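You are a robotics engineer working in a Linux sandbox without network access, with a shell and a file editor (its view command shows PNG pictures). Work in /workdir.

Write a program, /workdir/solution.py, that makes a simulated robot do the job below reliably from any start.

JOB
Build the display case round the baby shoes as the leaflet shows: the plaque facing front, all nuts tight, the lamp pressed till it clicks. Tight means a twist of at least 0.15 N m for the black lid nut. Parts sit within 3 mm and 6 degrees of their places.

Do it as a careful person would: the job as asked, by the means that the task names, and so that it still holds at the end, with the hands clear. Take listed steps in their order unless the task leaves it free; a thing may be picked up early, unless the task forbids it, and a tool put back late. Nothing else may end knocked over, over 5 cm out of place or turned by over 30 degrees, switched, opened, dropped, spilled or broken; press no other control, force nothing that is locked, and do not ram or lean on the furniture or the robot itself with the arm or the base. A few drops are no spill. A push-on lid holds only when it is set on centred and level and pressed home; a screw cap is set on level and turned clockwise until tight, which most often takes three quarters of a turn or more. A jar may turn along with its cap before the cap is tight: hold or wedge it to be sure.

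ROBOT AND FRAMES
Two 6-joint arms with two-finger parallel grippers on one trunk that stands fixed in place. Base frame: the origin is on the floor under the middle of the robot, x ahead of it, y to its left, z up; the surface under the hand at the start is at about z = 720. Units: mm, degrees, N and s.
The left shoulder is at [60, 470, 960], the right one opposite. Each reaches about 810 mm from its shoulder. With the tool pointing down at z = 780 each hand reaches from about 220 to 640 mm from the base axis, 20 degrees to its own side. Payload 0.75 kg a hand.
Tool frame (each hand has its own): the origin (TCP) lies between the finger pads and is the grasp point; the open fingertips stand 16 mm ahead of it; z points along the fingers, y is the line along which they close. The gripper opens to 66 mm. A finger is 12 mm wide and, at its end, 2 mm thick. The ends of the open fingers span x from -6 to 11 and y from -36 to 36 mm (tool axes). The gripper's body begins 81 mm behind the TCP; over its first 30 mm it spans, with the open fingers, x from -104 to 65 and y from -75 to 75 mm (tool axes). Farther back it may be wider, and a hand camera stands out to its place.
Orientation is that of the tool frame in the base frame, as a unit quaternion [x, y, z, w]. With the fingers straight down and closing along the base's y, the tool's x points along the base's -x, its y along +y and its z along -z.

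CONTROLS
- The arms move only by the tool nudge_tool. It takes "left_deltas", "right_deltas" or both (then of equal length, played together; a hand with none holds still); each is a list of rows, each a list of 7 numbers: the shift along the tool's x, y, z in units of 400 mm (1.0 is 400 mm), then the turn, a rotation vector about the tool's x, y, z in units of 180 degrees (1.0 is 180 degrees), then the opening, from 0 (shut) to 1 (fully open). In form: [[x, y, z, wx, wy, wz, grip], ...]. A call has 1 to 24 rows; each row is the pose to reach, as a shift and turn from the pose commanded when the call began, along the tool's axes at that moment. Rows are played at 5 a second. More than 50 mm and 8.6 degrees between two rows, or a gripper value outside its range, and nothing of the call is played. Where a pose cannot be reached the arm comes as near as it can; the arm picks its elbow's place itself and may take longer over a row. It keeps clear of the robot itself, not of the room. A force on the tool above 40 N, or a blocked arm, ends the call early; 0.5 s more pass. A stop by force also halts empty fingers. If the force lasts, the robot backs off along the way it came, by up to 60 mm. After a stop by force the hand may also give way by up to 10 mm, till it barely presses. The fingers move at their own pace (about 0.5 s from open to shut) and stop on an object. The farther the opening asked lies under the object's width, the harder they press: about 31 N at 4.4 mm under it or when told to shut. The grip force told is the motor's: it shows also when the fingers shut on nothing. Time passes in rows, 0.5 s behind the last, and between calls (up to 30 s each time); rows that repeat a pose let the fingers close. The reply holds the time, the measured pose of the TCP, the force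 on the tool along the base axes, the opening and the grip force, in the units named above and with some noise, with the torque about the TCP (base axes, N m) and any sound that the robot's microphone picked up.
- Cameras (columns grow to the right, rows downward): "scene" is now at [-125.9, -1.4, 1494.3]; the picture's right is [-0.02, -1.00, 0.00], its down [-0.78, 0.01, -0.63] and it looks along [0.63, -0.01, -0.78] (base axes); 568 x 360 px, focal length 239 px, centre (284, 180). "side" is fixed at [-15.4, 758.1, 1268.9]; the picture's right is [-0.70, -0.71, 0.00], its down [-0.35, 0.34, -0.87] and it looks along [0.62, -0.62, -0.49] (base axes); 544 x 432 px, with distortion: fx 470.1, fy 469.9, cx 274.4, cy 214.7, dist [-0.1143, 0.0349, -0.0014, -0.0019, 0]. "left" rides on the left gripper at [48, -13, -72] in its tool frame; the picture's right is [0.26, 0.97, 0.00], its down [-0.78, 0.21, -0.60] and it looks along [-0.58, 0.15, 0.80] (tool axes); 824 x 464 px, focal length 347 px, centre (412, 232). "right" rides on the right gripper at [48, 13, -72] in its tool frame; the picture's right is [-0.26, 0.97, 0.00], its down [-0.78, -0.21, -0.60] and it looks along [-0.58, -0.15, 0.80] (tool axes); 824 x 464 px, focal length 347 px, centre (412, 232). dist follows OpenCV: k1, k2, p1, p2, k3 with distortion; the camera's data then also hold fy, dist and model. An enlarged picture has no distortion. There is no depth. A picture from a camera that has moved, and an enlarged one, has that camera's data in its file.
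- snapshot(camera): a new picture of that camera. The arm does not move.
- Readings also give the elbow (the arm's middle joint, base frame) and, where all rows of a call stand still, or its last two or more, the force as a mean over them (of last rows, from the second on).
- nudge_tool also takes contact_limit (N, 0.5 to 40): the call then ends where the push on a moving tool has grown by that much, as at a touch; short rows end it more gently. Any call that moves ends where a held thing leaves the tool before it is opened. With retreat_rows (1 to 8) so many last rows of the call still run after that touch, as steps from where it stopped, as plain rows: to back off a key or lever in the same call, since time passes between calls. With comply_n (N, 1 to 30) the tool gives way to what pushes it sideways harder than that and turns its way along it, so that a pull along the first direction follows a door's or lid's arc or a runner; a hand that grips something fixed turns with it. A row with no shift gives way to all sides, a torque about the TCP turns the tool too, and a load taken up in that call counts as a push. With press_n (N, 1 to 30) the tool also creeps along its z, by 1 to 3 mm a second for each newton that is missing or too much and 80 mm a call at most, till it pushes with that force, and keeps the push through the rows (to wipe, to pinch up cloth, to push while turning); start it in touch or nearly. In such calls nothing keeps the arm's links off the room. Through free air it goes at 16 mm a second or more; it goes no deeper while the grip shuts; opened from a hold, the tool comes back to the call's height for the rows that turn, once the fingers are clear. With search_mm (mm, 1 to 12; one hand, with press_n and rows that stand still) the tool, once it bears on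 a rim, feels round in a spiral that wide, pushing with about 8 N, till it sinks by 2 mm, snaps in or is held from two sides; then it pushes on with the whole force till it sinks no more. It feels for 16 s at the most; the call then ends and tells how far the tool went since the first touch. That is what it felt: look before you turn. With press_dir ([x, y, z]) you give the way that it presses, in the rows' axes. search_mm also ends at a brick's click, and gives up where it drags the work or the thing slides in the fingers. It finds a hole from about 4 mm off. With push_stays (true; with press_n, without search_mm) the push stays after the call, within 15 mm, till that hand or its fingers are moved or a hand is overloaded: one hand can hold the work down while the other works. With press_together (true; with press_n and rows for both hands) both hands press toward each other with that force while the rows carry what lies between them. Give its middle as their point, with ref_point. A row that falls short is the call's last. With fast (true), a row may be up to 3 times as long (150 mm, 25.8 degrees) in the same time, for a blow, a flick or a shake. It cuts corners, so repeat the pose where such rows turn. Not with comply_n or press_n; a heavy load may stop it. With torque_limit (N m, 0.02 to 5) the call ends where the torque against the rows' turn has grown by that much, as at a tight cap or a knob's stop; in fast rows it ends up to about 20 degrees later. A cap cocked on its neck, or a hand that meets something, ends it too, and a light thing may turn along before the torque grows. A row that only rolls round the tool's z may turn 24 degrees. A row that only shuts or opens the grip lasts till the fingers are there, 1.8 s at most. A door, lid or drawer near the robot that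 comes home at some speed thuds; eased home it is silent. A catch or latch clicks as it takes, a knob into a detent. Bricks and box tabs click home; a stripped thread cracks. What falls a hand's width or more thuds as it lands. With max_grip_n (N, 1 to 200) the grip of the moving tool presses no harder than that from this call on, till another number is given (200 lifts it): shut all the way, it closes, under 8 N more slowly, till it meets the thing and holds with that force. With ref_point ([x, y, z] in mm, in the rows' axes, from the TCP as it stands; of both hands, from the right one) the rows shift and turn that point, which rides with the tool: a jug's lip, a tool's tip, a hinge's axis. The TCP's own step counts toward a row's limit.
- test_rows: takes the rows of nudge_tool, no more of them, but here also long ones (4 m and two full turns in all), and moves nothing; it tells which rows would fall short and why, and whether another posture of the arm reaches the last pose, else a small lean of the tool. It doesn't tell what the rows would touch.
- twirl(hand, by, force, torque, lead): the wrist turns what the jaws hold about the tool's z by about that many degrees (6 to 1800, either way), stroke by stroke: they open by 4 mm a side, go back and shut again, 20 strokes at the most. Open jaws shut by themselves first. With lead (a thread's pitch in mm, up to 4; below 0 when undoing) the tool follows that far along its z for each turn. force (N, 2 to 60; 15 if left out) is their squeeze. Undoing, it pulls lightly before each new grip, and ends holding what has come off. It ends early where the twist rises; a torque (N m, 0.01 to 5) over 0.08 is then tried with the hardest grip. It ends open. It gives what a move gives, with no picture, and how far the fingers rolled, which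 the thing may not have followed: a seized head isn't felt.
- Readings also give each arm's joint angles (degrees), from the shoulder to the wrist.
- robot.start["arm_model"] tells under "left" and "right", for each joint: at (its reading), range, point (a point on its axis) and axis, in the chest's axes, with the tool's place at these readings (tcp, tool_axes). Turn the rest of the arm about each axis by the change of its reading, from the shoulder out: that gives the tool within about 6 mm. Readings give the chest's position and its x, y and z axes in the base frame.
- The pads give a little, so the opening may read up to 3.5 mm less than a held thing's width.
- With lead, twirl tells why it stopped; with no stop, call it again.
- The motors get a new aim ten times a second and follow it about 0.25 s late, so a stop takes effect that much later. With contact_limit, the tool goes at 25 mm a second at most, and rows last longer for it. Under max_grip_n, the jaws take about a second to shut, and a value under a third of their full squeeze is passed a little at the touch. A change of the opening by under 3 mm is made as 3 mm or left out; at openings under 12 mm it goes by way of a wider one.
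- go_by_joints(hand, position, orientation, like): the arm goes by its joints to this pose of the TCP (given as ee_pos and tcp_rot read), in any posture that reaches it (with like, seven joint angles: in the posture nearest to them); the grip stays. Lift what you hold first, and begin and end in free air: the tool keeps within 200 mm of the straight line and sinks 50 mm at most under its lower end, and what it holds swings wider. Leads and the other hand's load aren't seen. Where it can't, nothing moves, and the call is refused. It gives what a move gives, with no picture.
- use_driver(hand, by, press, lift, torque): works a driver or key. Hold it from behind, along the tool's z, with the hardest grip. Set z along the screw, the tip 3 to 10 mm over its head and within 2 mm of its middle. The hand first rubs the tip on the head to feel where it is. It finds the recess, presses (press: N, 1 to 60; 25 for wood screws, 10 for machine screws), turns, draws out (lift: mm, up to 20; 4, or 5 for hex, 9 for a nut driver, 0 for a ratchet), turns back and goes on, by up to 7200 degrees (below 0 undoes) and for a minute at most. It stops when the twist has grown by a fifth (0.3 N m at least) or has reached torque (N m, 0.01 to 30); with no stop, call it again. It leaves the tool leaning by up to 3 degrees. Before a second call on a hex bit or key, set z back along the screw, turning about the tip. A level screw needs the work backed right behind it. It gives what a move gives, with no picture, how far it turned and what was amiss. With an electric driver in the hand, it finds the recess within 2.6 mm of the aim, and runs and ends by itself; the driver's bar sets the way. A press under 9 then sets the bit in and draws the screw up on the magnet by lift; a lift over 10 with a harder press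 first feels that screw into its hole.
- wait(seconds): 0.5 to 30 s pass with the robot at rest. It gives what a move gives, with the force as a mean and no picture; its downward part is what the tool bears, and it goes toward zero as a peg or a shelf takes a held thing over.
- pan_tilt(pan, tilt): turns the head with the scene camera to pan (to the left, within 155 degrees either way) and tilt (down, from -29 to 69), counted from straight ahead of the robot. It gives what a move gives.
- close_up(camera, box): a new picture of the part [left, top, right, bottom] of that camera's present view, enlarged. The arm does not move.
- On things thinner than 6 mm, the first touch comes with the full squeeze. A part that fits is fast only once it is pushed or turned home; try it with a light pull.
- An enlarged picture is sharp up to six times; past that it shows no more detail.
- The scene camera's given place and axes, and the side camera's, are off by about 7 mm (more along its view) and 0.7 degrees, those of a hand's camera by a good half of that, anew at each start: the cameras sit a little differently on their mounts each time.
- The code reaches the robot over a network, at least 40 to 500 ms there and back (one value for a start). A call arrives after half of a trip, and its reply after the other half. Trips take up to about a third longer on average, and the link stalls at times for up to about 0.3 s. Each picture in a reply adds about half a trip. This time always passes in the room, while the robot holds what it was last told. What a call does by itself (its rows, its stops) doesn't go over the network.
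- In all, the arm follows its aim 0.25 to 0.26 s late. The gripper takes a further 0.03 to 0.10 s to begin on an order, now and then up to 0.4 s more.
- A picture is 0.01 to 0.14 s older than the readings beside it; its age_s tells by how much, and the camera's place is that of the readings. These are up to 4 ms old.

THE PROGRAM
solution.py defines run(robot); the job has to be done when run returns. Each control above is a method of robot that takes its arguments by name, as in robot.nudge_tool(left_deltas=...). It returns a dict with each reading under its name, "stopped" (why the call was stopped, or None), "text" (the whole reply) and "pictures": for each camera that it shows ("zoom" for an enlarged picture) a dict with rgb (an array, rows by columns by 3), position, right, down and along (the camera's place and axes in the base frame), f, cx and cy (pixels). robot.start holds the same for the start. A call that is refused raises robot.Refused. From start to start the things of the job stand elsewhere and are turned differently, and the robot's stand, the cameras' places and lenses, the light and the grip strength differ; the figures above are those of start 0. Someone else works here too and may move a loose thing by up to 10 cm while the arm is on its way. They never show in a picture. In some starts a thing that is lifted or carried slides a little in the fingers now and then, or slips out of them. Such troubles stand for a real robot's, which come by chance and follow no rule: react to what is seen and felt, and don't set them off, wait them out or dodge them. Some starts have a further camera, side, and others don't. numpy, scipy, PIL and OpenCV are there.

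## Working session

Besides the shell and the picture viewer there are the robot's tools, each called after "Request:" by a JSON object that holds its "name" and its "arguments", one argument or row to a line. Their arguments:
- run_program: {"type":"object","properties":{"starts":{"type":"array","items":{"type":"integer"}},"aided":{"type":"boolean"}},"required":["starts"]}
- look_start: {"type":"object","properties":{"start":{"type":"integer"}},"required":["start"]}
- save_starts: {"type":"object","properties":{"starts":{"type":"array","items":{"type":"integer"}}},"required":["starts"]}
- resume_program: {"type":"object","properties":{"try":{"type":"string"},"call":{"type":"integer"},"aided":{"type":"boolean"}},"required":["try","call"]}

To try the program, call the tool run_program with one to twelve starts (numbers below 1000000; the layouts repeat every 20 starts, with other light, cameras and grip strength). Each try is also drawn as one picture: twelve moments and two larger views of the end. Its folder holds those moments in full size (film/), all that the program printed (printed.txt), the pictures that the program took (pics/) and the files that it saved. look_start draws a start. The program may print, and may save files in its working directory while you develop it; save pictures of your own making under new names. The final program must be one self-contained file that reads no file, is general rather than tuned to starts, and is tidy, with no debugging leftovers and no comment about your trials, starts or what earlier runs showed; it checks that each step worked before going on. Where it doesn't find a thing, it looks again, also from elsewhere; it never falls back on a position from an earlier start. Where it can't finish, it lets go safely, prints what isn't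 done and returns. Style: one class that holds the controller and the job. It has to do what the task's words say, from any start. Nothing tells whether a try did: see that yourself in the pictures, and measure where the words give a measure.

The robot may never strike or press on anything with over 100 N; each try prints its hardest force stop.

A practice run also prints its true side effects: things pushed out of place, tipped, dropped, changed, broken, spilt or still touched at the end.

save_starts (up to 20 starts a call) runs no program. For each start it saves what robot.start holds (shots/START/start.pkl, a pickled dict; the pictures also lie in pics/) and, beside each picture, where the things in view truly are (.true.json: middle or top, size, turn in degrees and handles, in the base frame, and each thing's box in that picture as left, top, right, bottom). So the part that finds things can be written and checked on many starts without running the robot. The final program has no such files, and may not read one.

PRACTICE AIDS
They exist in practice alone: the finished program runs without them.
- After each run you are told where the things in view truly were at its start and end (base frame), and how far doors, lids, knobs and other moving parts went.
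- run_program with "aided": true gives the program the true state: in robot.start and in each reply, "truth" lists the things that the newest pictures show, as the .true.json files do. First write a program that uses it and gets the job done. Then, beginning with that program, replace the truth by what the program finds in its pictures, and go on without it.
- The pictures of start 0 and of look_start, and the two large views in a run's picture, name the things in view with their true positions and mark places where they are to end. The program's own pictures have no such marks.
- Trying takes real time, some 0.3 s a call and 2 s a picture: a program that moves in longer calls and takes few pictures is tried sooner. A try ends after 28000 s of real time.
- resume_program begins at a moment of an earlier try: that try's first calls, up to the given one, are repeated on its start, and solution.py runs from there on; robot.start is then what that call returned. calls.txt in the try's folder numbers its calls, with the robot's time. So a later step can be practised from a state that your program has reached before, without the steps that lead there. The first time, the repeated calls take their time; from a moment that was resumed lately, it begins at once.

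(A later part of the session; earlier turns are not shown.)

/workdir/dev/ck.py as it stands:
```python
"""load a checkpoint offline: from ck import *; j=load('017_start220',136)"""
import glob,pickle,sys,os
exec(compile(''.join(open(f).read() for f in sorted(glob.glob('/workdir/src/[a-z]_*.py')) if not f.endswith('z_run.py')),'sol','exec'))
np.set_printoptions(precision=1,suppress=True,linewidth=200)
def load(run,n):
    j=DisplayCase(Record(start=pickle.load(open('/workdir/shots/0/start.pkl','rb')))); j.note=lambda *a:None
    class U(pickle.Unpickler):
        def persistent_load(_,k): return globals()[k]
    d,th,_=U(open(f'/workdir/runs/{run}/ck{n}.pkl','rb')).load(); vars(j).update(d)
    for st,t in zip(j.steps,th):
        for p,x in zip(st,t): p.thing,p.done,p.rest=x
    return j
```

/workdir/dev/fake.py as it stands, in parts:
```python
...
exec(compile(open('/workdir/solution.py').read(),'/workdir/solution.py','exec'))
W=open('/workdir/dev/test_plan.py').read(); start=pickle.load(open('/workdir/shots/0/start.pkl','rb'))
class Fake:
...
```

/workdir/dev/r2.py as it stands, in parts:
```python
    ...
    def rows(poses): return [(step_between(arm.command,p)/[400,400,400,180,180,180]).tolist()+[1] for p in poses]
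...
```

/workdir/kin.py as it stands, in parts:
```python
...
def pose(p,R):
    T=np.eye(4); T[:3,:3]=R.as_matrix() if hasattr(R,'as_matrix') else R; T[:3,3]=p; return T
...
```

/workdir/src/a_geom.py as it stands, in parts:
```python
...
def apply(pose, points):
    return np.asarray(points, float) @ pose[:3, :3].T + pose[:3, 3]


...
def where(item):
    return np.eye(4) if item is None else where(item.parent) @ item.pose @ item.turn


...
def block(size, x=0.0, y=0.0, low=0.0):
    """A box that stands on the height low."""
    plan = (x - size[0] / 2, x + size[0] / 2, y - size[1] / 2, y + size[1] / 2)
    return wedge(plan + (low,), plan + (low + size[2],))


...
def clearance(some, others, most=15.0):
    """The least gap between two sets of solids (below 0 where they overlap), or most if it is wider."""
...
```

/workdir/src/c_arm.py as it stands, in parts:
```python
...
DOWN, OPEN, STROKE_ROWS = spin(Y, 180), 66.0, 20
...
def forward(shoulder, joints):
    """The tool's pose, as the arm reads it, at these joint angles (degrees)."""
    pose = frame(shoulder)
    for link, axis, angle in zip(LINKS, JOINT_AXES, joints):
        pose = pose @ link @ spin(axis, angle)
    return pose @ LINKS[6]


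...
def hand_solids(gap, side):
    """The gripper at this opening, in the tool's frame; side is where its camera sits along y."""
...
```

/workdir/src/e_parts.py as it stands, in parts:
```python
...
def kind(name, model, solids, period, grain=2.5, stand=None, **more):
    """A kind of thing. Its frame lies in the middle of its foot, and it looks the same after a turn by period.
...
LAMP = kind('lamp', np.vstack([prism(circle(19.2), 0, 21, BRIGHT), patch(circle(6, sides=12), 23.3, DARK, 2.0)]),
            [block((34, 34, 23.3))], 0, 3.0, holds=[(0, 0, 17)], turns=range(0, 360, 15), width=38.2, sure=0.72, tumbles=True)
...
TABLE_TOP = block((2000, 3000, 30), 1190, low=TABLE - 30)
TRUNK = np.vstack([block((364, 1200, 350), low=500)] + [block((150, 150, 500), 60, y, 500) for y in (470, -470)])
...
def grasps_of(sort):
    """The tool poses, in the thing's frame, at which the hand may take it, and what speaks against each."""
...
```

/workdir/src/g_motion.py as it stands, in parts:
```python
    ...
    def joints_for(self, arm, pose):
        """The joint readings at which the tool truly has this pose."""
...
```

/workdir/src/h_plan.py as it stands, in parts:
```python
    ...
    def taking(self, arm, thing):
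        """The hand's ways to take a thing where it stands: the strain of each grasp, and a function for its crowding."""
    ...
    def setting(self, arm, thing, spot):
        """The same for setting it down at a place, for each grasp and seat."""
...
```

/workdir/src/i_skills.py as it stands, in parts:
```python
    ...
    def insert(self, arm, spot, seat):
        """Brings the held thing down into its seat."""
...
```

Request:
{"name": "run_program", "arguments": {
  "starts": [221,225,227,229,237,238,240,243]
}}

```text
start 221: the program ran to its end; ended at 3091 s after 1595 calls; force stops 0; side effects: none; picture: runs/020_start221/film.png
truly, at the start (base frame, mm): baby shoe middle [353.0, -335.0, 754.0], turned -90.0 degrees; baby shoe middle [275.0, -335.0, 754.0], turned -90.0 degrees; cedar cube middle [312.0, -487.0, 742.0], turned -80.0 degrees; brass plaque middle [348.0, -465.0, 746.0], turned -90.0 degrees; grooved corner post middle [495.0, -10.0, 771.0], turned -90.0 degrees; grooved corner post middle [495.0, -70.0, 771.0], turned -90.0 degrees; grooved corner post middle [495.0, -130.0, 771.0], turned -90.0 degrees; grooved corner post middle [495.0, -190.0, 771.0], turned -90.0 degrees; green back panel middle [518.0, -370.0, 768.0], turned -90.0 degrees; long clear pane middle [483.0, -370.0, 768.0], turned -90.0 degrees; short clear pane middle [448.0, -370.0, 768.0], turned -90.0 degrees; short clear pane middle [413.0, -370.0, 768.0], turned -90.0 degrees; clear case lid middle [428.0, 180.0, 751.0], turned -90.0 degrees; black lid nut middle [278.0, 292.0, 736.0], turned -90.0 degrees; black lid nut middle [278.0, 239.0, 736.0], turned -90.0 degrees; black lid nut middle [278.0, 186.0, 736.0], turned -90.0 degrees
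truly, at the end (base frame, mm): baby shoe middle [316.0, -74.0, 772.0], turned -90.0 degrees; baby shoe middle [380.0, -74.0, 773.0], turned -91.0 degrees; cedar cube middle [375.0, -172.0, 756.0], turned -1.0 degrees; brass plaque middle [350.0, -301.0, 732.0], turned -98.0 degrees; grooved corner post middle [278.0, 4.0, 788.0], turned -90.0 degrees; grooved corner post middle [277.0, -206.0, 788.0], turned 90.0 degrees; grooved corner post middle [418.0, 3.0, 788.0], turned -90.0 degrees; grooved corner post middle [416.0, -206.0, 788.0], turned -91.0 degrees; green back panel middle [417.0, -101.0, 790.0], turned -91.0 degrees; long clear pane middle [278.0, -100.0, 790.0], turned -90.0 degrees; short clear pane middle [346.0, -206.0, 790.0], turned 180.0 degrees; short clear pane middle [348.0, 4.0, 790.0], turned 180.0 degrees; clear case lid middle [347.0, -102.0, 837.0], turned 90.0 degrees; black lid nut middle [276.0, -205.0, 839.0], turned 50.0 degrees; black lid nut middle [418.0, 4.0, 839.0], turned 33.0 degrees; black lid nut middle [278.0, 5.0, 839.0], turned 117.0 degrees
Setback: the plaque slipped out of the fingers.
Setback: no plaque is found within reach.
Setback: no plaque is found within reach.
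Setback: no plaque is found within reach.
Setback: no plaque is found within reach.
Setback: no plaque is found within reach.
Setback: no plaque is found within reach.
Setback: no plaque is found within reach.
FAIL plaque no plaque is found within reach
Setback: the nut is not where it was.
Setback: no lamp is found within reach.
Setback: no lamp is found within reach.
Setback: no lamp is found within reach.
Setback: no lamp is found within reach.
Setback: no lamp is found within reach.
Setback: no lamp is found within reach.
Setback: no lamp is found within reach.
Setback: no lamp is found within reach.
FAIL lamp no lamp is found within reach
Giving up: no lamp is found within reach.
Not done: plaque, lamp.

start 225: the program ran to its end; ended at 1736 s after 1102 calls; force stops 0; side effects: none; picture: runs/020_start225/film.png
truly, at the start (base frame, mm): baby shoe middle [403.0, -235.0, 754.0], turned -90.0 degrees; baby shoe middle [325.0, -235.0, 754.0], turned -90.0 degrees; cedar cube middle [453.0, -402.0, 742.0], turned 21.0 degrees; brass plaque middle [398.0, -365.0, 746.0], turned -90.0 degrees; grooved corner post middle [545.0, 90.0, 771.0], turned -90.0 degrees; grooved corner post middle [545.0, 30.0, 771.0], turned -90.0 degrees; grooved corner post middle [545.0, -30.0, 771.0], turned -90.0 degrees; grooved corner post middle [545.0, -90.0, 771.0], turned -90.0 degrees; green back panel middle [568.0, -270.0, 768.0], turned -90.0 degrees; long clear pane middle [533.0, -270.0, 768.0], turned -90.0 degrees; short clear pane middle [498.0, -270.0, 768.0], turned -90.0 degrees; short clear pane middle [463.0, -270.0, 768.0], turned -90.0 degrees; clear case lid middle [478.0, 280.0, 751.0], turned -90.0 degrees; black lid nut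 middle [325.0, 373.0, 736.0], turned -90.0 degrees; black lid nut middle [328.0, 339.0, 736.0], turned -90.0 degrees; black lid nut middle [322.0, 300.0, 736.0], turned -135.0 degrees
truly, at the end (base frame, mm): baby shoe middle [364.0, 26.0, 772.0], turned -90.0 degrees; baby shoe middle [428.0, 27.0, 772.0], turned -90.0 degrees; cedar cube middle [425.0, -70.0, 756.0], turned 90.0 degrees; brass plaque middle [361.0, -71.0, 760.0], turned -90.0 degrees; grooved corner post middle [467.0, 105.0, 788.0], turned -180.0 degrees; grooved corner post middle [327.0, 105.0, 788.0], turned 90.0 degrees; grooved corner post middle [327.0, -105.0, 788.0], turned 180.0 degrees; grooved corner post middle [467.0, -105.0, 788.0], turned -1.0 degrees; green back panel middle [466.0, 0.0, 790.0], turned -90.0 degrees; long clear pane middle [327.0, 0.0, 790.0], turned -90.0 degrees; short clear pane middle [397.0, -105.0, 790.0], turned -180.0 degrees; short clear pane middle [397.0, 104.0, 790.0], turned 0.0 degrees; clear case lid middle [397.0, 0.0, 837.0], turned 90.0 degrees; black lid nut middle [467.0, -105.0, 839.0], turned 65.0 degrees; black lid nut middle [326.0, 105.0, 839.0], turned -169.0 degrees; black lid nut middle [327.0, -105.0, 839.0], turned -12.0 degrees
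The display case is built.

start 227: the program ran to its end; ended at 2357 s after 1672 calls; force stops 0; side effects: none; picture: runs/020_start227/film.png
truly, at the start (base frame, mm): baby shoe middle [353.0, -185.0, 754.0], turned -90.0 degrees; baby shoe middle [275.0, -185.0, 754.0], turned -90.0 degrees; cedar cube middle [290.0, -386.0, 736.0], turned 158.0 degrees; brass plaque middle [348.0, -315.0, 746.0], turned -90.0 degrees; grooved corner post middle [495.0, 140.0, 771.0], turned -90.0 degrees; grooved corner post middle [495.0, 80.0, 771.0], turned -90.0 degrees; grooved corner post middle [495.0, 20.0, 771.0], turned -90.0 degrees; grooved corner post middle [495.0, -40.0, 771.0], turned -90.0 degrees; green back panel middle [518.0, -220.0, 768.0], turned -90.0 degrees; long clear pane middle [483.0, -220.0, 768.0], turned -90.0 degrees; short clear pane middle [448.0, -220.0, 768.0], turned -90.0 degrees; short clear pane middle [413.0, -220.0, 768.0], turned -90.0 degrees; clear case lid middle [428.0, 330.0, 751.0], turned -90.0 degrees; black lid nut middle [288.0, 454.0, 736.0], turned 76.0 degrees; black lid nut middle [278.0, 389.0, 736.0], turned -90.0 degrees; black lid nut middle [276.0, 349.0, 736.0], turned 57.0 degrees
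truly, at the end (base frame, mm): baby shoe middle [316.0, 79.0, 772.0], turned -90.0 degrees; baby shoe middle [379.0, 80.0, 772.0], turned -90.0 degrees; cedar cube middle [376.0, -19.0, 756.0], turned 0.0 degrees; brass plaque middle [311.0, -19.0, 760.0], turned -90.0 degrees; grooved corner post middle [417.0, 157.0, 788.0], turned -88.0 degrees; grooved corner post middle [278.0, -53.0, 788.0], turned -180.0 degrees; grooved corner post middle [277.0, 157.0, 788.0], turned 90.0 degrees; grooved corner post middle [418.0, -52.0, 788.0], turned -180.0 degrees; green back panel middle [417.0, 53.0, 790.0], turned 90.0 degrees; long clear pane middle [278.0, 52.0, 790.0], turned -90.0 degrees; short clear pane middle [348.0, -52.0, 790.0], turned -180.0 degrees; short clear pane middle [346.0, 157.0, 790.0], turned -180.0 degrees; clear case lid middle [347.0, 53.0, 837.0], turned -90.0 degrees; black lid nut middle [277.0, 157.0, 839.0], turned 12.0 degrees; black lid nut middle [277.0, -53.0, 839.0], turned 5.0 degrees; black lid nut middle [276.0, 349.0, 736.0], turned 57.0 degrees
Setback: the nut is not where it was.
Setback: the nut is not where it was.
Setback: the nut is not where it was.
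Setback: the nut is not where it was.
Setback: the nut is not where it was.
Setback: the nut is not where it was.
Setback: the nut is not where it was.
Setback: the nut is not where it was.
FAIL nut the nut is not where it was
Setback: no nut is found within reach.
Setback: no nut is found within reach.
Setback: no nut is found within reach.
Setback: no nut is found within reach.
Setback: no nut is found within reach.
Not done: nut.

start 229: the program ran to its end; ended at 1663 s after 1128 calls; force stops 0; side effects: none; picture: runs/020_start229/film.png
truly, at the start (base frame, mm): baby shoe middle [353.0, -235.0, 754.0], turned -90.0 degrees; baby shoe middle [275.0, -235.0, 754.0], turned -90.0 degrees; cedar cube middle [448.0, -407.0, 742.0], turned -135.0 degrees; brass plaque middle [348.0, -365.0, 746.0], turned -90.0 degrees; grooved corner post middle [495.0, 90.0, 771.0], turned -90.0 degrees; grooved corner post middle [495.0, 30.0, 771.0], turned -90.0 degrees; grooved corner post middle [495.0, -30.0, 771.0], turned -90.0 degrees; grooved corner post middle [495.0, -90.0, 771.0], turned -90.0 degrees; green back panel middle [518.0, -270.0, 768.0], turned -90.0 degrees; long clear pane middle [483.0, -270.0, 768.0], turned -90.0 degrees; short clear pane middle [448.0, -270.0, 768.0], turned -90.0 degrees; short clear pane middle [413.0, -270.0, 768.0], turned -90.0 degrees; clear case lid middle [428.0, 280.0, 751.0], turned -90.0 degrees; black lid nut middle [278.0, 392.0, 736.0], turned -90.0 degrees; black lid nut middle [278.0, 339.0, 736.0], turned -90.0 degrees; black lid nut middle [280.0, 299.0, 736.0], turned -177.0 degrees
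truly, at the end (base frame, mm): baby shoe middle [316.0, 26.0, 772.0], turned -91.0 degrees; baby shoe middle [378.0, 25.0, 772.0], turned -92.0 degrees; cedar cube middle [372.0, -73.0, 756.0], turned -92.0 degrees; brass plaque middle [308.0, -71.0, 760.0], turned -92.0 degrees; grooved corner post middle [419.0, 102.0, 788.0], turned 88.0 degrees; grooved corner post middle [279.0, 106.0, 788.0], turned 88.0 degrees; grooved corner post middle [273.0, -105.0, 788.0], turned 88.0 degrees; grooved corner post middle [412.0, -108.0, 788.0], turned 87.0 degrees; green back panel middle [416.0, -3.0, 790.0], turned 88.0 degrees; long clear pane middle [276.0, 1.0, 790.0], turned -92.0 degrees; short clear pane middle [343.0, -106.0, 790.0], turned 179.0 degrees; short clear pane middle [349.0, 104.0, 790.0], turned 178.0 degrees; clear case lid middle [346.0, -2.0, 837.0], turned -92.0 degrees; black lid nut middle [412.0, -108.0, 839.0], turned -15.0 degrees; black lid nut middle [272.0, -104.0, 839.0], turned -5.0 degrees; black lid nut middle [418.0, 101.0, 839.0], turned 154.0 degrees
Setback: no lamp is found within reach.
Setback: no lamp is found within reach.
Setback: no lamp is found within reach.
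Setback: no lamp is found within reach.
Setback: no lamp is found within reach.
Setback: no lamp is found within reach.
Setback: no lamp is found within reach.
Setback: no lamp is found within reach.
FAIL lamp no lamp is found within reach
Not done: lamp.

start 237: the program ran to its end; ended at 1517 s after 1097 calls; force stops 0; side effects: none; picture: runs/020_start237/film.png
truly, at the start (base frame, mm): baby shoe middle [353.0, -235.0, 754.0], turned -90.0 degrees; baby shoe middle [275.0, -235.0, 754.0], turned -90.0 degrees; cedar cube middle [468.0, -130.0, 742.0], turned -86.0 degrees; brass plaque middle [348.0, -365.0, 746.0], turned -90.0 degrees; grooved corner post middle [495.0, 90.0, 771.0], turned -90.0 degrees; grooved corner post middle [495.0, 30.0, 771.0], turned -90.0 degrees; grooved corner post middle [495.0, -30.0, 771.0], turned -90.0 degrees; grooved corner post middle [495.0, -90.0, 771.0], turned -90.0 degrees; green back panel middle [518.0, -270.0, 768.0], turned -90.0 degrees; long clear pane middle [483.0, -270.0, 768.0], turned -90.0 degrees; short clear pane middle [448.0, -270.0, 768.0], turned -90.0 degrees; short clear pane middle [413.0, -270.0, 768.0], turned -90.0 degrees; clear case lid middle [428.0, 280.0, 751.0], turned -90.0 degrees; black lid nut middle [278.0, 392.0, 736.0], turned -90.0 degrees; black lid nut middle [278.0, 339.0, 736.0], turned -90.0 degrees; black lid nut middle [278.0, 286.0, 736.0], turned -90.0 degrees
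truly, at the end (base frame, mm): baby shoe middle [315.0, 26.0, 772.0], turned -90.0 degrees; baby shoe middle [379.0, 27.0, 772.0], turned -91.0 degrees; cedar cube middle [374.0, -71.0, 756.0], turned 90.0 degrees; brass plaque middle [310.0, -70.0, 760.0], turned -91.0 degrees; grooved corner post middle [418.0, 104.0, 788.0], turned 180.0 degrees; grooved corner post middle [278.0, 105.0, 788.0], turned 90.0 degrees; grooved corner post middle [276.0, -105.0, 788.0], turned 179.0 degrees; grooved corner post middle [416.0, -106.0, 788.0], turned 89.0 degrees; green back panel middle [417.0, -1.0, 790.0], turned 90.0 degrees; long clear pane middle [277.0, 1.0, 790.0], turned -91.0 degrees; short clear pane middle [345.0, -105.0, 790.0], turned 180.0 degrees; short clear pane middle [348.0, 104.0, 790.0], turned 179.0 degrees; clear case lid middle [347.0, 0.0, 837.0], turned -91.0 degrees; black lid nut middle [276.0, -104.0, 839.0], turned -99.0 degrees; black lid nut middle [418.0, 104.0, 839.0], turned -133.0 degrees; black lid nut middle [415.0, -106.0, 839.0], turned -73.0 degrees
Setback: no lamp is found within reach.
Setback: no lamp is found within reach.
Setback: no lamp is found within reach.
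Setback: no lamp is found within reach.
Setback: no lamp is found within reach.
Setback: no lamp is found within reach.
Setback: no lamp is found within reach.
Setback: no lamp is found within reach.
FAIL lamp no lamp is found within reach
Not done: lamp.

start 238: the program ran to its end; ended at 4863 s after 3124 calls; force stops 0; side effects: none; picture: runs/020_start238/film.png
truly, at the start (base frame, mm): baby shoe middle [453.0, -185.0, 754.0], turned -90.0 degrees; baby shoe middle [375.0, -185.0, 754.0], turned -90.0 degrees; cedar cube middle [510.0, -334.0, 742.0], turned 21.0 degrees; brass plaque middle [448.0, -315.0, 746.0], turned -90.0 degrees; grooved corner post middle [595.0, 140.0, 771.0], turned -90.0 degrees; grooved corner post middle [595.0, 80.0, 771.0], turned -90.0 degrees; grooved corner post middle [595.0, 20.0, 771.0], turned -90.0 degrees; grooved corner post middle [595.0, -40.0, 771.0], turned -90.0 degrees; green back panel middle [618.0, -220.0, 768.0], turned -90.0 degrees; long clear pane middle [583.0, -220.0, 768.0], turned -90.0 degrees; short clear pane middle [548.0, -220.0, 768.0], turned -90.0 degrees; short clear pane middle [513.0, -220.0, 768.0], turned -90.0 degrees; clear case lid middle [528.0, 330.0, 751.0], turned -90.0 degrees; black lid nut middle [367.0, 459.0, 736.0], turned 21.0 degrees; black lid nut middle [383.0, 398.0, 736.0], turned 100.0 degrees; black lid nut middle [365.0, 352.0, 736.0], turned 19.0 degrees
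truly, at the end (base frame, mm): baby shoe middle [412.0, 80.0, 772.0], turned -92.0 degrees; baby shoe middle [476.0, 79.0, 772.0], turned -92.0 degrees; cedar cube middle [469.0, -19.0, 756.0], turned -91.0 degrees; brass plaque middle [404.0, -17.0, 760.0], turned -91.0 degrees; grooved corner post middle [511.0, -54.0, 788.0], turned -91.0 degrees; grooved corner post middle [516.0, 156.0, 788.0], turned 179.0 degrees; grooved corner post middle [375.0, 159.0, 788.0], turned 179.0 degrees; grooved corner post middle [371.0, -51.0, 788.0], turned -92.0 degrees; green back panel middle [513.0, 51.0, 790.0], turned -91.0 degrees; long clear pane middle [373.0, 55.0, 790.0], turned -91.0 degrees; short clear pane middle [441.0, -52.0, 790.0], turned 179.0 degrees; short clear pane middle [446.0, 157.0, 790.0], turned 179.0 degrees; clear case lid middle [443.0, 53.0, 837.0], turned -91.0 degrees; black lid nut middle [371.0, -51.0, 839.0], turned -144.0 degrees; black lid nut middle [526.0, 122.0, 844.0], turned 124.0 degrees; black lid nut middle [510.0, -54.0, 839.0], turned 139.0 degrees
Setback: the fingers missed the nut.
Setback: the nut does not go in.
Setback: the nut does not get tight.
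Setback: the nut does not get tight.
Setback: the nut does not go in.
Setback: the nut is not where it was.
Setback: the nut is not where it was.
Setback: the nut does not go in.
FAIL nut the nut does not go in
Setback: the fingers do not get round the nut.
Setback: the nut does not go in.
Setback: the nut is not where it was.
Setback: the nut is not where it was.
Setback: no nut is found within reach.
Setback: no nut is found within reach.
Setback: no nut is found within reach.
Setback: no nut is found within reach.
Setback: no nut is found within reach.
Setback: no nut is found within reach.
Setback: no nut is found within reach.
Setback: no nut is found within reach.
FAIL nut no nut is found within reach
Giving up: no nut is found within reach.
Not done: nut, nut, lamp.

start 240: the program ran to its end; ended at 2242 s after 1284 calls; force stops 0; side effects: none; picture: runs/020_start240/film.png
truly, at the start (base frame, mm): baby shoe middle [503.0, -135.0, 754.0], turned -90.0 degrees; baby shoe middle [425.0, -135.0, 754.0], turned -90.0 degrees; cedar cube middle [548.0, -289.0, 742.0], turned 58.0 degrees; brass plaque middle [498.0, -265.0, 746.0], turned -90.0 degrees; grooved corner post middle [645.0, 190.0, 771.0], turned -90.0 degrees; grooved corner post middle [645.0, 130.0, 771.0], turned -90.0 degrees; grooved corner post middle [645.0, 70.0, 771.0], turned -90.0 degrees; grooved corner post middle [645.0, 10.0, 771.0], turned -90.0 degrees; green back panel middle [668.0, -170.0, 768.0], turned -90.0 degrees; long clear pane middle [633.0, -170.0, 768.0], turned -90.0 degrees; short clear pane middle [598.0, -170.0, 768.0], turned -90.0 degrees; short clear pane middle [563.0, -170.0, 768.0], turned -90.0 degrees; clear case lid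 middle [578.0, 380.0, 751.0], turned -90.0 degrees; black lid nut middle [428.0, 492.0, 736.0], turned -90.0 degrees; black lid nut middle [428.0, 439.0, 736.0], turned -90.0 degrees; black lid nut middle [428.0, 386.0, 736.0], turned -90.0 degrees
truly, at the end (base frame, mm): baby shoe middle [464.0, 121.0, 772.0], turned -93.0 degrees; baby shoe middle [526.0, 118.0, 772.0], turned -92.0 degrees; cedar cube middle [517.0, 21.0, 756.0], turned 177.0 degrees; brass plaque middle [454.0, 25.0, 760.0], turned -93.0 degrees; grooved corner post middle [557.0, -15.0, 788.0], turned -93.0 degrees; grooved corner post middle [569.0, 194.0, 788.0], turned 177.0 degrees; grooved corner post middle [418.0, -7.0, 788.0], turned -94.0 degrees; grooved corner post middle [429.0, 202.0, 788.0], turned -2.0 degrees; green back panel middle [563.0, 90.0, 790.0], turned -93.0 degrees; long clear pane middle [424.0, 98.0, 790.0], turned -93.0 degrees; short clear pane middle [487.0, -11.0, 790.0], turned 177.0 degrees; short clear pane middle [499.0, 198.0, 790.0], turned -3.0 degrees; clear case lid middle [493.0, 94.0, 837.0], turned -93.0 degrees; black lid nut middle [429.0, 202.0, 839.0], turned -168.0 degrees; black lid nut middle [418.0, -7.0, 839.0], turned -18.0 degrees; black lid nut middle [558.0, -15.0, 839.0], turned 15.0 degrees
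Setback: the shoe is not where it was.
The display case is built.

start 243: the program ran to its end; ended at 1633 s after 1128 calls; force stops 0; side effects: none; picture: runs/020_start243/film.png
truly, at the start (base frame, mm): baby shoe middle [437.0, -237.0, 754.0], turned 88.0 degrees; baby shoe middle [375.0, -235.0, 754.0], turned -90.0 degrees; cedar cube middle [510.0, -446.0, 732.0], turned 17.0 degrees; brass plaque middle [448.0, -365.0, 746.0], turned -90.0 degrees; grooved corner post middle [595.0, 90.0, 771.0], turned -90.0 degrees; grooved corner post middle [595.0, 30.0, 771.0], turned -90.0 degrees; grooved corner post middle [595.0, -30.0, 771.0], turned -90.0 degrees; grooved corner post middle [595.0, -90.0, 771.0], turned -90.0 degrees; green back panel middle [618.0, -270.0, 768.0], turned -90.0 degrees; long clear pane middle [583.0, -270.0, 768.0], turned -90.0 degrees; short clear pane middle [548.0, -270.0, 768.0], turned -90.0 degrees; short clear pane middle [513.0, -270.0, 768.0], turned -90.0 degrees; clear case lid middle [528.0, 280.0, 751.0], turned -90.0 degrees; black lid nut middle [378.0, 392.0, 736.0], turned -90.0 degrees; black lid nut middle [378.0, 339.0, 736.0], turned -90.0 degrees; black lid nut middle [378.0, 286.0, 736.0], turned -90.0 degrees
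truly, at the end (base frame, mm): baby shoe middle [482.0, 27.0, 774.0], turned -90.0 degrees; baby shoe middle [418.0, 27.0, 772.0], turned -90.0 degrees; cedar cube middle [475.0, -71.0, 756.0], turned 0.0 degrees; brass plaque middle [412.0, -71.0, 760.0], turned -91.0 degrees; grooved corner post middle [519.0, 105.0, 788.0], turned 180.0 degrees; grooved corner post middle [379.0, 105.0, 788.0], turned 180.0 degrees; grooved corner post middle [378.0, -105.0, 788.0], turned 0.0 degrees; grooved corner post middle [518.0, -105.0, 788.0], turned 0.0 degrees; green back panel middle [519.0, 0.0, 790.0], turned -90.0 degrees; long clear pane middle [379.0, 0.0, 790.0], turned -90.0 degrees; short clear pane middle [448.0, -105.0, 790.0], turned 180.0 degrees; short clear pane middle [513.0, -288.0, 768.0], turned -90.0 degrees; clear case lid middle [448.0, -1.0, 837.0], turned 90.0 degrees; black lid nut middle [378.0, -105.0, 839.0], turned -67.0 degrees; black lid nut middle [518.0, -105.0, 839.0], turned -57.0 degrees; black lid nut middle [519.0, 105.0, 839.0], turned -3.0 degrees
Setback: the short pane slipped out of the fingers.
Setback: the short pane is not where it was.
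Setback: the fingers missed the short pane.
Setback: the fingers missed the short pane.
Setback: the fingers missed the short pane.
Setback: the fingers missed the short pane.
Setback: the fingers missed the short pane.
Setback: the fingers missed the short pane.
FAIL short pane the fingers missed the short pane
Not done: short pane.
```

```bash
cd /workdir; for s in 229 237 221; do echo == $s; grep -nE "found lamp|SETBACK|PLAN lamp|out of reach" runs/020_start$s/log.txt | cut -c1-220 | head -24; done
```

```text
== 229
44:[59 t124] found lamp [-117.5  275.2  -20.2] left 0.93 96.3
1300:[1047 t1561] SETBACK no lamp is found within reach
1304:[1059 t1575] found lamp [-127.2  273.7  -22.4] left 0.93 95.32
1305:[1059 t1575] SETBACK no lamp is found within reach
1309:[1070 t1588] found lamp [-127.1  273.8  -22.2] left 0.93 95.97
1310:[1070 t1588] SETBACK no lamp is found within reach
1314:[1081 t1601] found lamp [-127.2  274.1  -20.6] left 0.93 95.52
1315:[1081 t1601] SETBACK no lamp is found within reach
1319:[1092 t1614] found lamp [-127.3  273.8  -22.4] left 0.92 95.27
1320:[1092 t1614] SETBACK no lamp is found within reach
1324:[1103 t1627] found lamp [-127.4  274.   -21. ] left 0.92 94.97
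1325:[1103 t1627] SETBACK no lamp is found within reach
1329:[1114 t1641] found lamp [-127.3  274.1  -20.9] left 0.91 94.21
1330:[1114 t1641] SETBACK no lamp is found within reach
1334:[1125 t1654] found lamp [-127.3  274.   -20.9] left 0.91 93.82
1335:[1125 t1654] SETBACK no lamp is found within reach
== 237
37:[40 t69] found lamp [-124.2   98.2  -21.9] right 0.92 85.85
1289:[1016 t1398] SETBACK no lamp is found within reach
1296:[1028 t1414] found lamp [-126.8   97.2  -24.5] left 0.9 64.43
1297:[1028 t1414] SETBACK no lamp is found within reach
1304:[1039 t1429] found lamp [-126.8   97.3  -24.2] left 0.89 62.93
1305:[1039 t1429] SETBACK no lamp is found within reach
1312:[1050 t1444] found lamp [-126.9   97.7  -24.4] left 0.9 58.86
1313:[1050 t1444] SETBACK no lamp is found within reach
1320:[1061 t1459] found lamp [-126.7   97.7  -22.4] left 0.91 63.22
1321:[1061 t1459] SETBACK no lamp is found within reach
1328:[1072 t1475] found lamp [-126.8   97.3  -24.3] left 0.92 63.56
1329:[1072 t1475] SETBACK no lamp is found within reach
1336:[1083 t1490] found lamp [-126.8   97.7  -22.3] left 0.9 64.04
1337:[1083 t1490] SETBACK no lamp is found within reach
1344:[1094 t1505] found lamp [-126.9   97.2  -24. ] left 0.91 57.84
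1345:[1094 t1505] SETBACK no lamp is found within reach
== 221
41:[52 t119] found lamp [-123.5  260.   -22.7] left 0.94 85.22
97:[113 t210] SETBACK the plaque slipped out of the fingers
113:[173 t359] SETBACK no plaque is found within reach
129:[232 t505] SETBACK no plaque is found within reach
145:[291 t645] SETBACK no plaque is found within reach
161:[350 t784] SETBACK no plaque is found within reach
177:[409 t927] SETBACK no plaque is found within reach
193:[468 t1075] SETBACK no plaque is found within reach
209:[527 t1222] SETBACK no plaque is found within reach
1340:[1338 t2546] SETBACK the nut is not where it was
1495:[1515 t2938] SETBACK no lamp is found within reach
1500:[1527 t2960] found lamp [-128.2  260.4  -23.4] left 0.91 80.49
1501:[1527 t2960] SETBACK no lamp is found within reach
1506:[1538 t2980] found lamp [-128.   260.5  -22.4] left 0.92 81.0
1507:[1538 t2980] SETBACK no lamp is found within reach
1512:[1549 t3000] found lamp [-128.   260.7  -21.9] left 0.92 80.76
1513:[1549 t3000] SETBACK no lamp is found within reach
1518:[1560 t3020] found lamp [-128.1  260.5  -23.6] left 0.91 80.86
1519:[1560 t3020] SETBACK no lamp is found within reach
1524:[1571 t3040] found lamp [-128.3  260.4  -23.5] left 0.91 80.7
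1525:[1571 t3040] SETBACK no lamp is found within reach
1530:[1582 t3059] found lamp [-128.1  260.7  -22.3] left 0.91 80.66
1531:[1582 t3059] SETBACK no lamp is found within reach
1536:[1593 t3079] found lamp [-128.3  260.2  -23.4] left 0.91 81.18
```

```bash
cd /workdir && cat dev/r2.py dev/r3.py | head -80; ls runs/018* runs/019*; cut -c1-300 runs/019*/printed.txt | head -30
```

```text
def run(robot):
    job=Dev(robot); arm=job.arms[0]
    for a in job.arms: job.park(a)
    def rows(poses): return [(step_between(arm.command,p)/[400,400,400,180,180,180]).tolist()+[1] for p in poses]
    def test(poses):
        try: return robot.test_rows(left_deltas=rows(poses))['text']
        except robot.Refused as e: return 'REFUSED '+str(e)
    def go(p):
        arm.command=p; return robot.go_by_joints(hand='left',position=p[:3,3].tolist(),orientation=Rotation.from_matrix(p[:3,:3]).as_quat().tolist())
    q0=np.array([-70.5,18.2,124.3,77.5,43.4,49.4]); p0=forward(arm.shoulder,q0)
    print(go(shift(60,0,100)@p0)['left_joint angles'])
    rng=np.random.default_rng(0); out=[]
    while len(out)<400:
        q=q0+rng.uniform(-1,1,6)*[18,16,16,40,22,70]; p=forward(arm.shoulder,q)
        out.append((p,q,test([p])))
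    pickle.dump(out,open('probe.pkl','wb'))
    job.jump(arm,shift(330,450,900)@DOWN)
    r=robot.nudge_tool(left_deltas=rows([shift(330-20*k,450,900-5*k)@DOWN for k in range(1,10)]))
    print({k:v for k,v in r.items() if not k.startswith(('right','chest','head'))})
    r=robot.nudge_tool(left_deltas=[[-0.1,0,0,0,0,0,1]])
    print(r['left_ee_pos'],r['stopped'])
def run(robot):
    job=Dev(robot); arm=job.arms[1]
    for a in job.arms: job.park(a)
    job.jump(arm,shift(330,-100,900)@DOWN)
    rng=np.random.default_rng(0); out=[]
    while len(out)<500:
        p=frame([rng.uniform(180,340),rng.uniform(-250,150),rng.uniform(730,900)])@spin(Z,rng.uniform(0,360))@spin(Y,rng.uniform(0,50))@spin(Z,rng.uniform(0,360))@DOWN
        q=backward(arm.shoulder,p)
        if not np.isfinite(job.strain(arm,p)) or wrist_of(p)[0]>260: continue
        row=(step_between(arm.command,p)/[400,400,400,180,180,180]).tolist()+[1]
        try: r=robot.test_rows(right_deltas=[row]); t=r['text']
        except robot.Refused as e: t='REFUSED '+str(e)
        out.append((p,q,t))
    pickle.dump(out,open('probe.pkl','wb'))
    print(list(r.keys())); print(out[0][2][:600])
runs/018_start218:
calls.txt
film
film.png
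log.txt
ov
pics
printed.txt
probe.pkl
solution.py

runs/019_start220:
calls.txt
film
film.png
log.txt
ov
pics
printed.txt
probe.pkl
solution.py
[61.3, 9.0, 0.0, 114.3, -60.5, 44.8, -80.2]
{'stopped': None, 'text': "time_s: 70.8\nleft_ee_pos: [184.1, 451.1, 864.1]\nleft_tcp_rot: [-0.003, 1.0, 0.002, -0.002]\nleft_force: [2.9, 1.4, -0.3]\nleft_torque: [-0.01, -0.05, -0.04]\nleft_finger_gap: 66.0\nleft_grip_force: 0.1\nleft_joint angles: [8.9, -32.9, 0.0, 159.9, -0.2, 53.3, 9.3]\nleft_e
[217.4, 450.4, 859.6] None
```

```bash
cd /workdir && cat > /tmp/t.py <<'EOF'
import sys; sys.path.insert(0,'/workdir/dev')
from ck import *
import collections,re
D=pickle.load(open('runs/019_start220/probe.pkl','rb'))
print(collections.Counter(re.sub(r'[\d.]+','N',t)[:200] for p,q,t in D).most_common(6))
hit=np.array(['body' in t for p,q,t in D]); print(hit.sum(),len(D))
# signed clearance of hand to several trunk models
def tr(x,z): return block((2*x,1200,z-500),low=500)
for x,z in ((182,850),(178,840),(165,830),(170,840),(182,830),(165,850)):
    c=np.array([clearance(apply(p,hand_solids(OPEN,1)),tr(x,z),60) for p,q,t in D])
    print(x,z,'hit: max clr',np.sort(c[hit])[-5:],' free: min clr',np.sort(c[~hit])[:8], 'free<4:',(c[~hit]<4).sum())
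EOF
python3 /tmp/t.py
```

```text
[('every row is in reach', 272), ("left hand would fall short: row N (row N: the arm would meet the robot's body; short by N mm and N degrees; no clear posture reaches the last pose from here)", 56), ("left hand would fall short: row N (row N: the arm would meet the robot's body; short by N mm and N degrees; no clear posture reaches the last pose from here; it does with the tool turned by [-N, N, -N", 33), ("left hand would fall short: row N (row N: the arm would meet the robot's body; short by N mm and N degrees; no clear posture reaches the last pose from here; it does with the tool turned by [-N, N, N]", 15), ("left hand would fall short: row N (row N: the arm would meet the robot's body; short by N mm and N degrees; no clear posture reaches the last pose from here; it does with the tool turned by [N, N, N] ", 12), ("left hand would fall short: row N (row N: the arm would meet the robot's body; short by N mm and N degrees; no clear posture reaches the last pose from here; it does with the tool turned by [N, N, -N]", 10)]
128 400
182 850 hit: max clr [-17.4 -17.3 -16.7 -16.6 -13.6]  free: min clr [-45.3 -31.  -24.9 -24.1 -22.2 -21.6 -20.8 -18.5] free<4: 43
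178 840 hit: max clr [-9.  -7.4 -6.8 -6.6 -3.6]  free: min clr [-41.3 -20.9 -20.3 -18.2 -17.6 -14.1 -12.  -10.4] free<4: 25
165 830 hit: max clr [3.4 6.4 6.6 7.2 9.5]  free: min clr [-28.3  -7.9  -5.3  -5.2  -4.6   0.5   4.4   4.6] free<4: 6
170 840 hit: max clr [-6.6 -3.6 -3.6 -2.  -1.1]  free: min clr [-33.3 -16.5 -12.9 -10.2  -9.8  -9.6  -6.5  -5. ] free<4: 22
182 830 hit: max clr [-2.6 -2.  -0.7  3.4  6.4]  free: min clr [-43.5 -22.2 -21.6 -18.2 -13.5  -9.   -7.4  -6.7] free<4: 20
165 850 hit: max clr [-11.1  -7.6  -6.   -4.7  -2.3]  free: min clr [-28.3 -22.8 -13.4 -12.4 -12.1  -9.   -8.1  -7.9] free<4: 24
```

```bash
cd /workdir && ls runs/020_start229/ck*.pkl | sed 's/.*ck//' | sort -n | tail -2; cat > /tmp/t2.py <<'EOF'
import sys; sys.path.insert(0,'/workdir/dev')
from ck import *
for run in ('020_start229','020_start237','020_start221'):
    n=max(int(f.split('ck')[-1][:-4]) for f in glob.glob(f'/workdir/runs/{run}/ck*.pkl'))
    j=load(run,n); lamp=[t for t in j.things if t.kind is LAMP][0]; print(run,n,where(lamp)[:3,3])
    for arm in j.arms:
        print(' seat',arm.seats[0].pose[:3,3]-arm.shoulder)
        G,C=grasps_of(LAMP); take,cr=j.taking(arm,lamp); ok=np.flatnonzero(np.isfinite(take)); rows=[]
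        for i in ok:
            P=where(lamp)@G[i]; R=forward(arm.shoulder,j.joints_for(arm,P)); h=hand_solids(49,-arm.side)
            rows.append((clearance(apply(P,h),TRUNK,40),clearance(apply(R,h),TRUNK,40),-np.degrees(np.arcsin(G[i][2,0])),take[i],*P[:2,2],*j.joints_for(arm,P)[1:5]))
        rows.sort(key=lambda r:-min(r[:2])); print(arm.name,len(ok)); 
        for r in rows[:4]: print('   ',np.array(r))
EOF
python3 /tmp/t2.py
```

```text
954.pkl
1047.pkl
020_start229 1047 [228.  272.3 732. ]
 seat [-4.  -1.6  2.8]
left 333
    [ 21.4  25.2  55.    2.9  -0.3   0.   22.4 130.9 -18.9  44.9]
    [ 16.3  20.   50.    2.5  -0.3   0.   20.  133.9 -16.7  39.6]
    [ 11.3  15.   45.    2.1  -0.2   0.   18.  136.7 -13.4  34.3]
    [ 10.9  13.9  55.    3.8  -0.3  -0.2  20.2 137.4 -36.   38.2]
 seat [-13.1  -0.    0.5]
right 0
020_start237 1016 [217.6  96.6 730. ]
 seat [ 5.2 -0.8  2.4]
left 478
    [ 19.5  19.6  55.    2.9  -0.5   0.   41.1  95.2 -26.   62. ]
    [ 19.7  16.1  50.    2.4  -0.4   0.   38.8  97.8 -23.2  57.3]
    [ 13.3  12.5  55.    2.9  -0.5  -0.2  36.7 105.7 -38.1  50.4]
    [ 15.4  10.9  45.    2.1  -0.4   0.   36.7 100.3 -19.9  52.8]
 seat [ 0.5 -0.8  0. ]
right 276
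    [13.4 14.  55.   3.8 -0.5  0.2 64.9 45.7 34.8 71.4]
    [ 10.8  15.7 -55.    3.2  -0.5   0.2  66.1  43.9  34.5  72.4]
    [ 8.3  8.8 50.   3.2 -0.4  0.2 62.7 48.4 30.2 68.2]
    [  5.8   8.5 -55.    2.1  -0.4   0.4  56.1  66.4  44.2  51.7]
020_start221 1515 [222.  164.7 729.6]
 seat [-8.2  8.3  3.2]
left 445
    [ 23.7  25.6  55.    2.9  -0.5   0.   36.3 106.3 -21.6  61.9]
    [ 23.8  23.2  50.    2.5  -0.4   0.   33.9 109.  -19.2  57. ]
    [ 18.7  18.4  45.    2.1  -0.3   0.   31.7 111.7 -16.3  52.1]
    [ 17.1  19.1  55.    2.9  -0.5   0.2  40.5  97.8 -11.8  71.7]
 seat [ 1.4  3.3 -0.4]
right 99
    [-11.6 -13.4 -55.    2.5  -0.3   0.6  60.4  59.4  47.2  40.9]
    [-16.6 -18.3  55.    3.2  -0.3   0.6  60.   59.3  46.9  41. ]
    [-18.1 -19.7 -50.    2.1  -0.2   0.5  59.5  58.9  38.4  39.8]
    [-23.2 -24.8  50.    2.8  -0.2   0.5  59.4  58.5  38.   39.9]
```

```bash
cd /workdir && cat > /tmp/t.py <<'EOF'
import sys; sys.path.insert(0,'/workdir/dev')
from ck import *
import collections,re
D=pickle.load(open('runs/018_start218/probe.pkl','rb'))
print(collections.Counter(re.sub(r'[\d.]+','N',t)[:120] for p,q,t in D).most_common(6))
hit=np.array(['body' in t for p,q,t in D]); print(hit.sum(),len(D))
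def tr(x,z): return block((2*x,1200,z-500),low=500)
for x,z in ((182,850),(178,840),(165,830),(170,840),(182,830),(165,850)):
    c=np.array([clearance(apply(p,hand_solids(OPEN,1)),tr(x,z),60) for p,q,t in D])
    print(x,z,'hit: max clr',np.sort(c[hit])[-8:],' free: min clr',np.sort(c[~hit])[:8], 'free<4:',(c[~hit]<4).sum())
for run in ('020_start229','020_start237','020_start221'):
    n=max(int(f.split('ck')[-1][:-4]) for f in glob.glob(f'/workdir/runs/{run}/ck*.pkl'))
    j=load(run,n); lamp=[t for t in j.things if t.kind is LAMP][0]; print(run,n,where(lamp)[:3,3])
    arm=j.arms[0]; G,C=grasps_of(LAMP); take,cr=j.taking(arm,lamp); ok=np.flatnonzero(np.isfinite(take)); rows=[]
    obs=np.vstack([apply(where(t),t.kind.solids) for t in j.things if t is not lamp]+j.stands)
    for i in ok:
        P=where(lamp)@G[i]; h=apply(P,hand_solids(49,-arm.side)); R=forward(arm.shoulder,j.joints_for(arm,P))
        rows.append((clearance(apply(R,hand_solids(49,-arm.side)),tr(165,830),40),clearance(h[:4],TABLE_TOP),clearance(h[:4],obs),clearance(h[4:],np.vstack([obs,TABLE_TOP])),-np.degrees(np.arcsin(G[i][2,0])),take[i],cr(i)[0],*P[:2,2]))
    rows=[r for r in rows if r[2]>0 and r[3]>3]
    rows.sort(key=lambda r:-r[0])
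    for r in rows[:8]: print('   ',np.array(r))
EOF
python3 /tmp/t.py
```

```text
[('every row is in reach', 443), ('left hand would fall short: row N (row N: joint N at its end (N is at the shoulder); short by N mm and N degrees; anothe', 45), ("left hand would fall short: row N (row N: the arm can't take that pose from this posture; short by N mm and N degrees; a", 6), ("left hand would fall short: row N (row N: the arm would meet the robot's body; short by N mm and N degrees; no clear pos", 5), ('left hand would fall short: row N (row N: joint N at its end (N is at the shoulder); short by N mm and N degrees; no cle', 1)]
5 500
182 850 hit: max clr [-14.1   1.5  16.6  36.9  42.8]  free: min clr [-5.7 -3.7 -2.7 -2.7 -2.  -0.4  0.2  0.4] free<4: 14
178 840 hit: max clr [-4.1  9.6 21.9 46.9 51.5]  free: min clr [4.4 4.4 5.  5.  5.3 6.1 6.3 6.9] free<4: 0
165 830 hit: max clr [ 5.9 24.2 36.1 56.9 60. ]  free: min clr [17.3 17.4 18.  18.  18.3 18.7 18.8 19.1] free<4: 0
170 840 hit: max clr [-4.1 14.3 29.8 46.9 56.9]  free: min clr [ 7.1  7.3  8.5 12.3 12.4 12.4 12.9 13.3] free<4: 0
182 830 hit: max clr [ 5.9  9.6 22.5 50.1 56.9]  free: min clr [0.4 1.  1.3 2.1 2.9 3.3 3.6 6. ] free<4: 7
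165 850 hit: max clr [-12.8  12.8  26.9  36.9  52.4]  free: min clr [-1.3  2.2  6.   6.9  9.  10.7 11.3 11.6] free<4: 2
020_start229 1047 [228.  272.3 732. ]
    [40.  15.  14.6 15.  55.   2.9  0.  -0.3  0. ]
    [37.  15.  14.1 15.  50.   2.5  0.  -0.3  0. ]
    [33.4 15.  15.  15.  55.   2.9  0.1 -0.3  0.2]
    [32.  15.  13.4 15.  45.   2.1  0.  -0.2  0. ]
    [30.9 15.  15.  15.  55.   3.8  0.1 -0.3 -0.2]
    [28.4 15.  15.  15.  50.   2.5  1.3 -0.2  0.2]
    [26.8 15.  14.5 15.  40.   1.8  0.7 -0.1  0. ]
    [25.8 15.  15.  15.  50.   3.2  1.  -0.2 -0.2]
020_start237 1016 [217.6  96.6 730. ]
    [ -5.3  15.    2.8   7.5 -25.    0.5   inf  -0.   -0.1]
    [ -6.9  15.   14.5   8.  -25.    0.5   inf  -0.    0. ]
    [ -9.3  15.    8.8   7.6 -25.    0.5   inf  -0.    0.1]
    [-10.2  15.    8.9  13.  -20.    0.4   inf   0.1  -0.1]
    [-12.   15.    3.6   9.5  25.    1.    inf   0.   -0.2]
    [-12.1  15.   15.   15.  -20.    0.4   inf   0.1   0. ]
    [-13.1  15.    2.9  10.4 -20.    0.5   inf   0.1  -0.2]
    [-14.4  15.   14.8  13.4 -20.    0.4   inf   0.1   0.1]
020_start221 1515 [222.  164.7 729.6]
    [40.  15.  15.  15.  50.   2.5  0.  -0.4  0. ]
    [40.  15.  15.  15.  55.   2.9  0.  -0.5  0. ]
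    [36.1 15.  15.  15.  55.   2.9  0.  -0.5  0.2]
    [35.6 15.  15.  15.  55.   2.9  0.  -0.5 -0.2]
    [35.4 15.  15.  15.  45.   2.1  0.  -0.3  0. ]
    [31.3 15.  15.  15.  50.   2.5  0.1 -0.4  0.2]
    [31.1 15.  15.  15.  50.   2.5  0.1 -0.4 -0.2]
    [ 31.   15.   15.   15.  -55.    2.    0.1  -0.5   0. ]
```

```bash
cd /workdir && cat > /tmp/t.py <<'EOF'
import sys; sys.path.insert(0,'/workdir/dev')
from ck import *
for run in ('020_start229','020_start221'):
    n=max(int(f.split('ck')[-1][:-4]) for f in glob.glob(f'/workdir/runs/{run}/ck*.pkl'))
    j=load(run,n); lamp=[t for t in j.things if t.kind is LAMP][0]; print(run,n,where(lamp)[:3,3]); spot=j.steps[-1][0]
    arm=j.arms[0]; G,C=grasps_of(LAMP); take,cr=j.taking(arm,lamp); put,cp=j.setting(arm,lamp,spot)
    tot=take[:,None]+put; print(np.isfinite(tot).sum(), np.sort(tot,axis=None)[[0,599]])
    ok=[i for i in np.flatnonzero(np.isfinite(take)) if np.isfinite(cr(i)[0])]
    for i in ok[:6]: print(i,take[i],cr(i),put[i].min(),min(put[i,s]+cp(i,s) for s in range(24)))
for run in ('020_start237',):
  for n in sorted(int(f.split('ck')[-1][:-4]) for f in glob.glob(f'/workdir/runs/{run}/ck*.pkl'))[1:6]:
    j=load(run,n); lamp=[t for t in j.things if t.kind is LAMP][0]; print(run,n,where(lamp)[:3,3])
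    for arm in j.arms:
        G,C=grasps_of(LAMP); take,cr=j.taking(arm,lamp)
        ok=[(round(take[i]+cr(i)[0],1),round(-np.degrees(np.arcsin(G[i][2,0])))) for i in np.flatnonzero(np.isfinite(take)) if np.isfinite(cr(i)[0])]
        print(arm.name,sorted(ok)[:8])
EOF
python3 /tmp/t.py
```

```text
020_start229 1047 [228.  272.3 732. ]
4936 [0.5 0.9]
274 2.4624488994398983 (np.float64(1.2719451354169369), 58.2) 2.3985117354292473 3.4976524819311985
275 2.8655165003425638 (np.float64(0.09457718143755567), 58.2) 2.8063163572301466 3.904909287955209
295 1.753292111874297 (np.float64(0.6819993804662863), 58.2) 1.645562198002217 2.777181770330724
296 2.0984460110351537 (np.float64(0.041122384009135704), 58.2) 2.0064263676825767 3.1216472024266277
297 2.4722044362971074 (0.0, 58.2) 2.3985117354292473 3.4976524819311985
298 2.875712940530604 (0.0, 58.2) 2.8063163572301466 3.904909287955209
020_start221 1515 [222.  164.7 729.6]
1918 [1.1 2.3]
0 1.9858402864952445 (np.float64(0.06394327551106849), 58.2) 2.0712573365429714 3.1657574619452262
1 1.6554282619999139 (np.float64(0.619163465684386), 58.2) 1.7485632392993562 2.855248321337647
23 1.9808303960177185 (np.float64(0.19574179339197528), 58.2) 2.0712573365429714 3.165757461945214
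46 1.9675359585096752 (np.float64(0.5696035367596854), 58.2) 2.0712573365429714 3.1657574619452262
252 2.864970097685216 (np.float64(1.7151957630160013), 58.2) 2.7774461938664654 4.128388529458548
273 2.0913337598990784 (np.float64(0.6930779156125336), 58.2) 1.945370600722495 3.0610539261799516
020_start237 68 [217.2  96.3 730. ]
left []
right []
020_start237 93 [217.2  96.3 730. ]
left []
right []
020_start237 118 [217.3  96.3 730. ]
left []
right []
020_start237 145 [217.3  96.4 730. ]
left []
right []
020_start237 187 [217.2  96.4 730. ]
left []
right []
```

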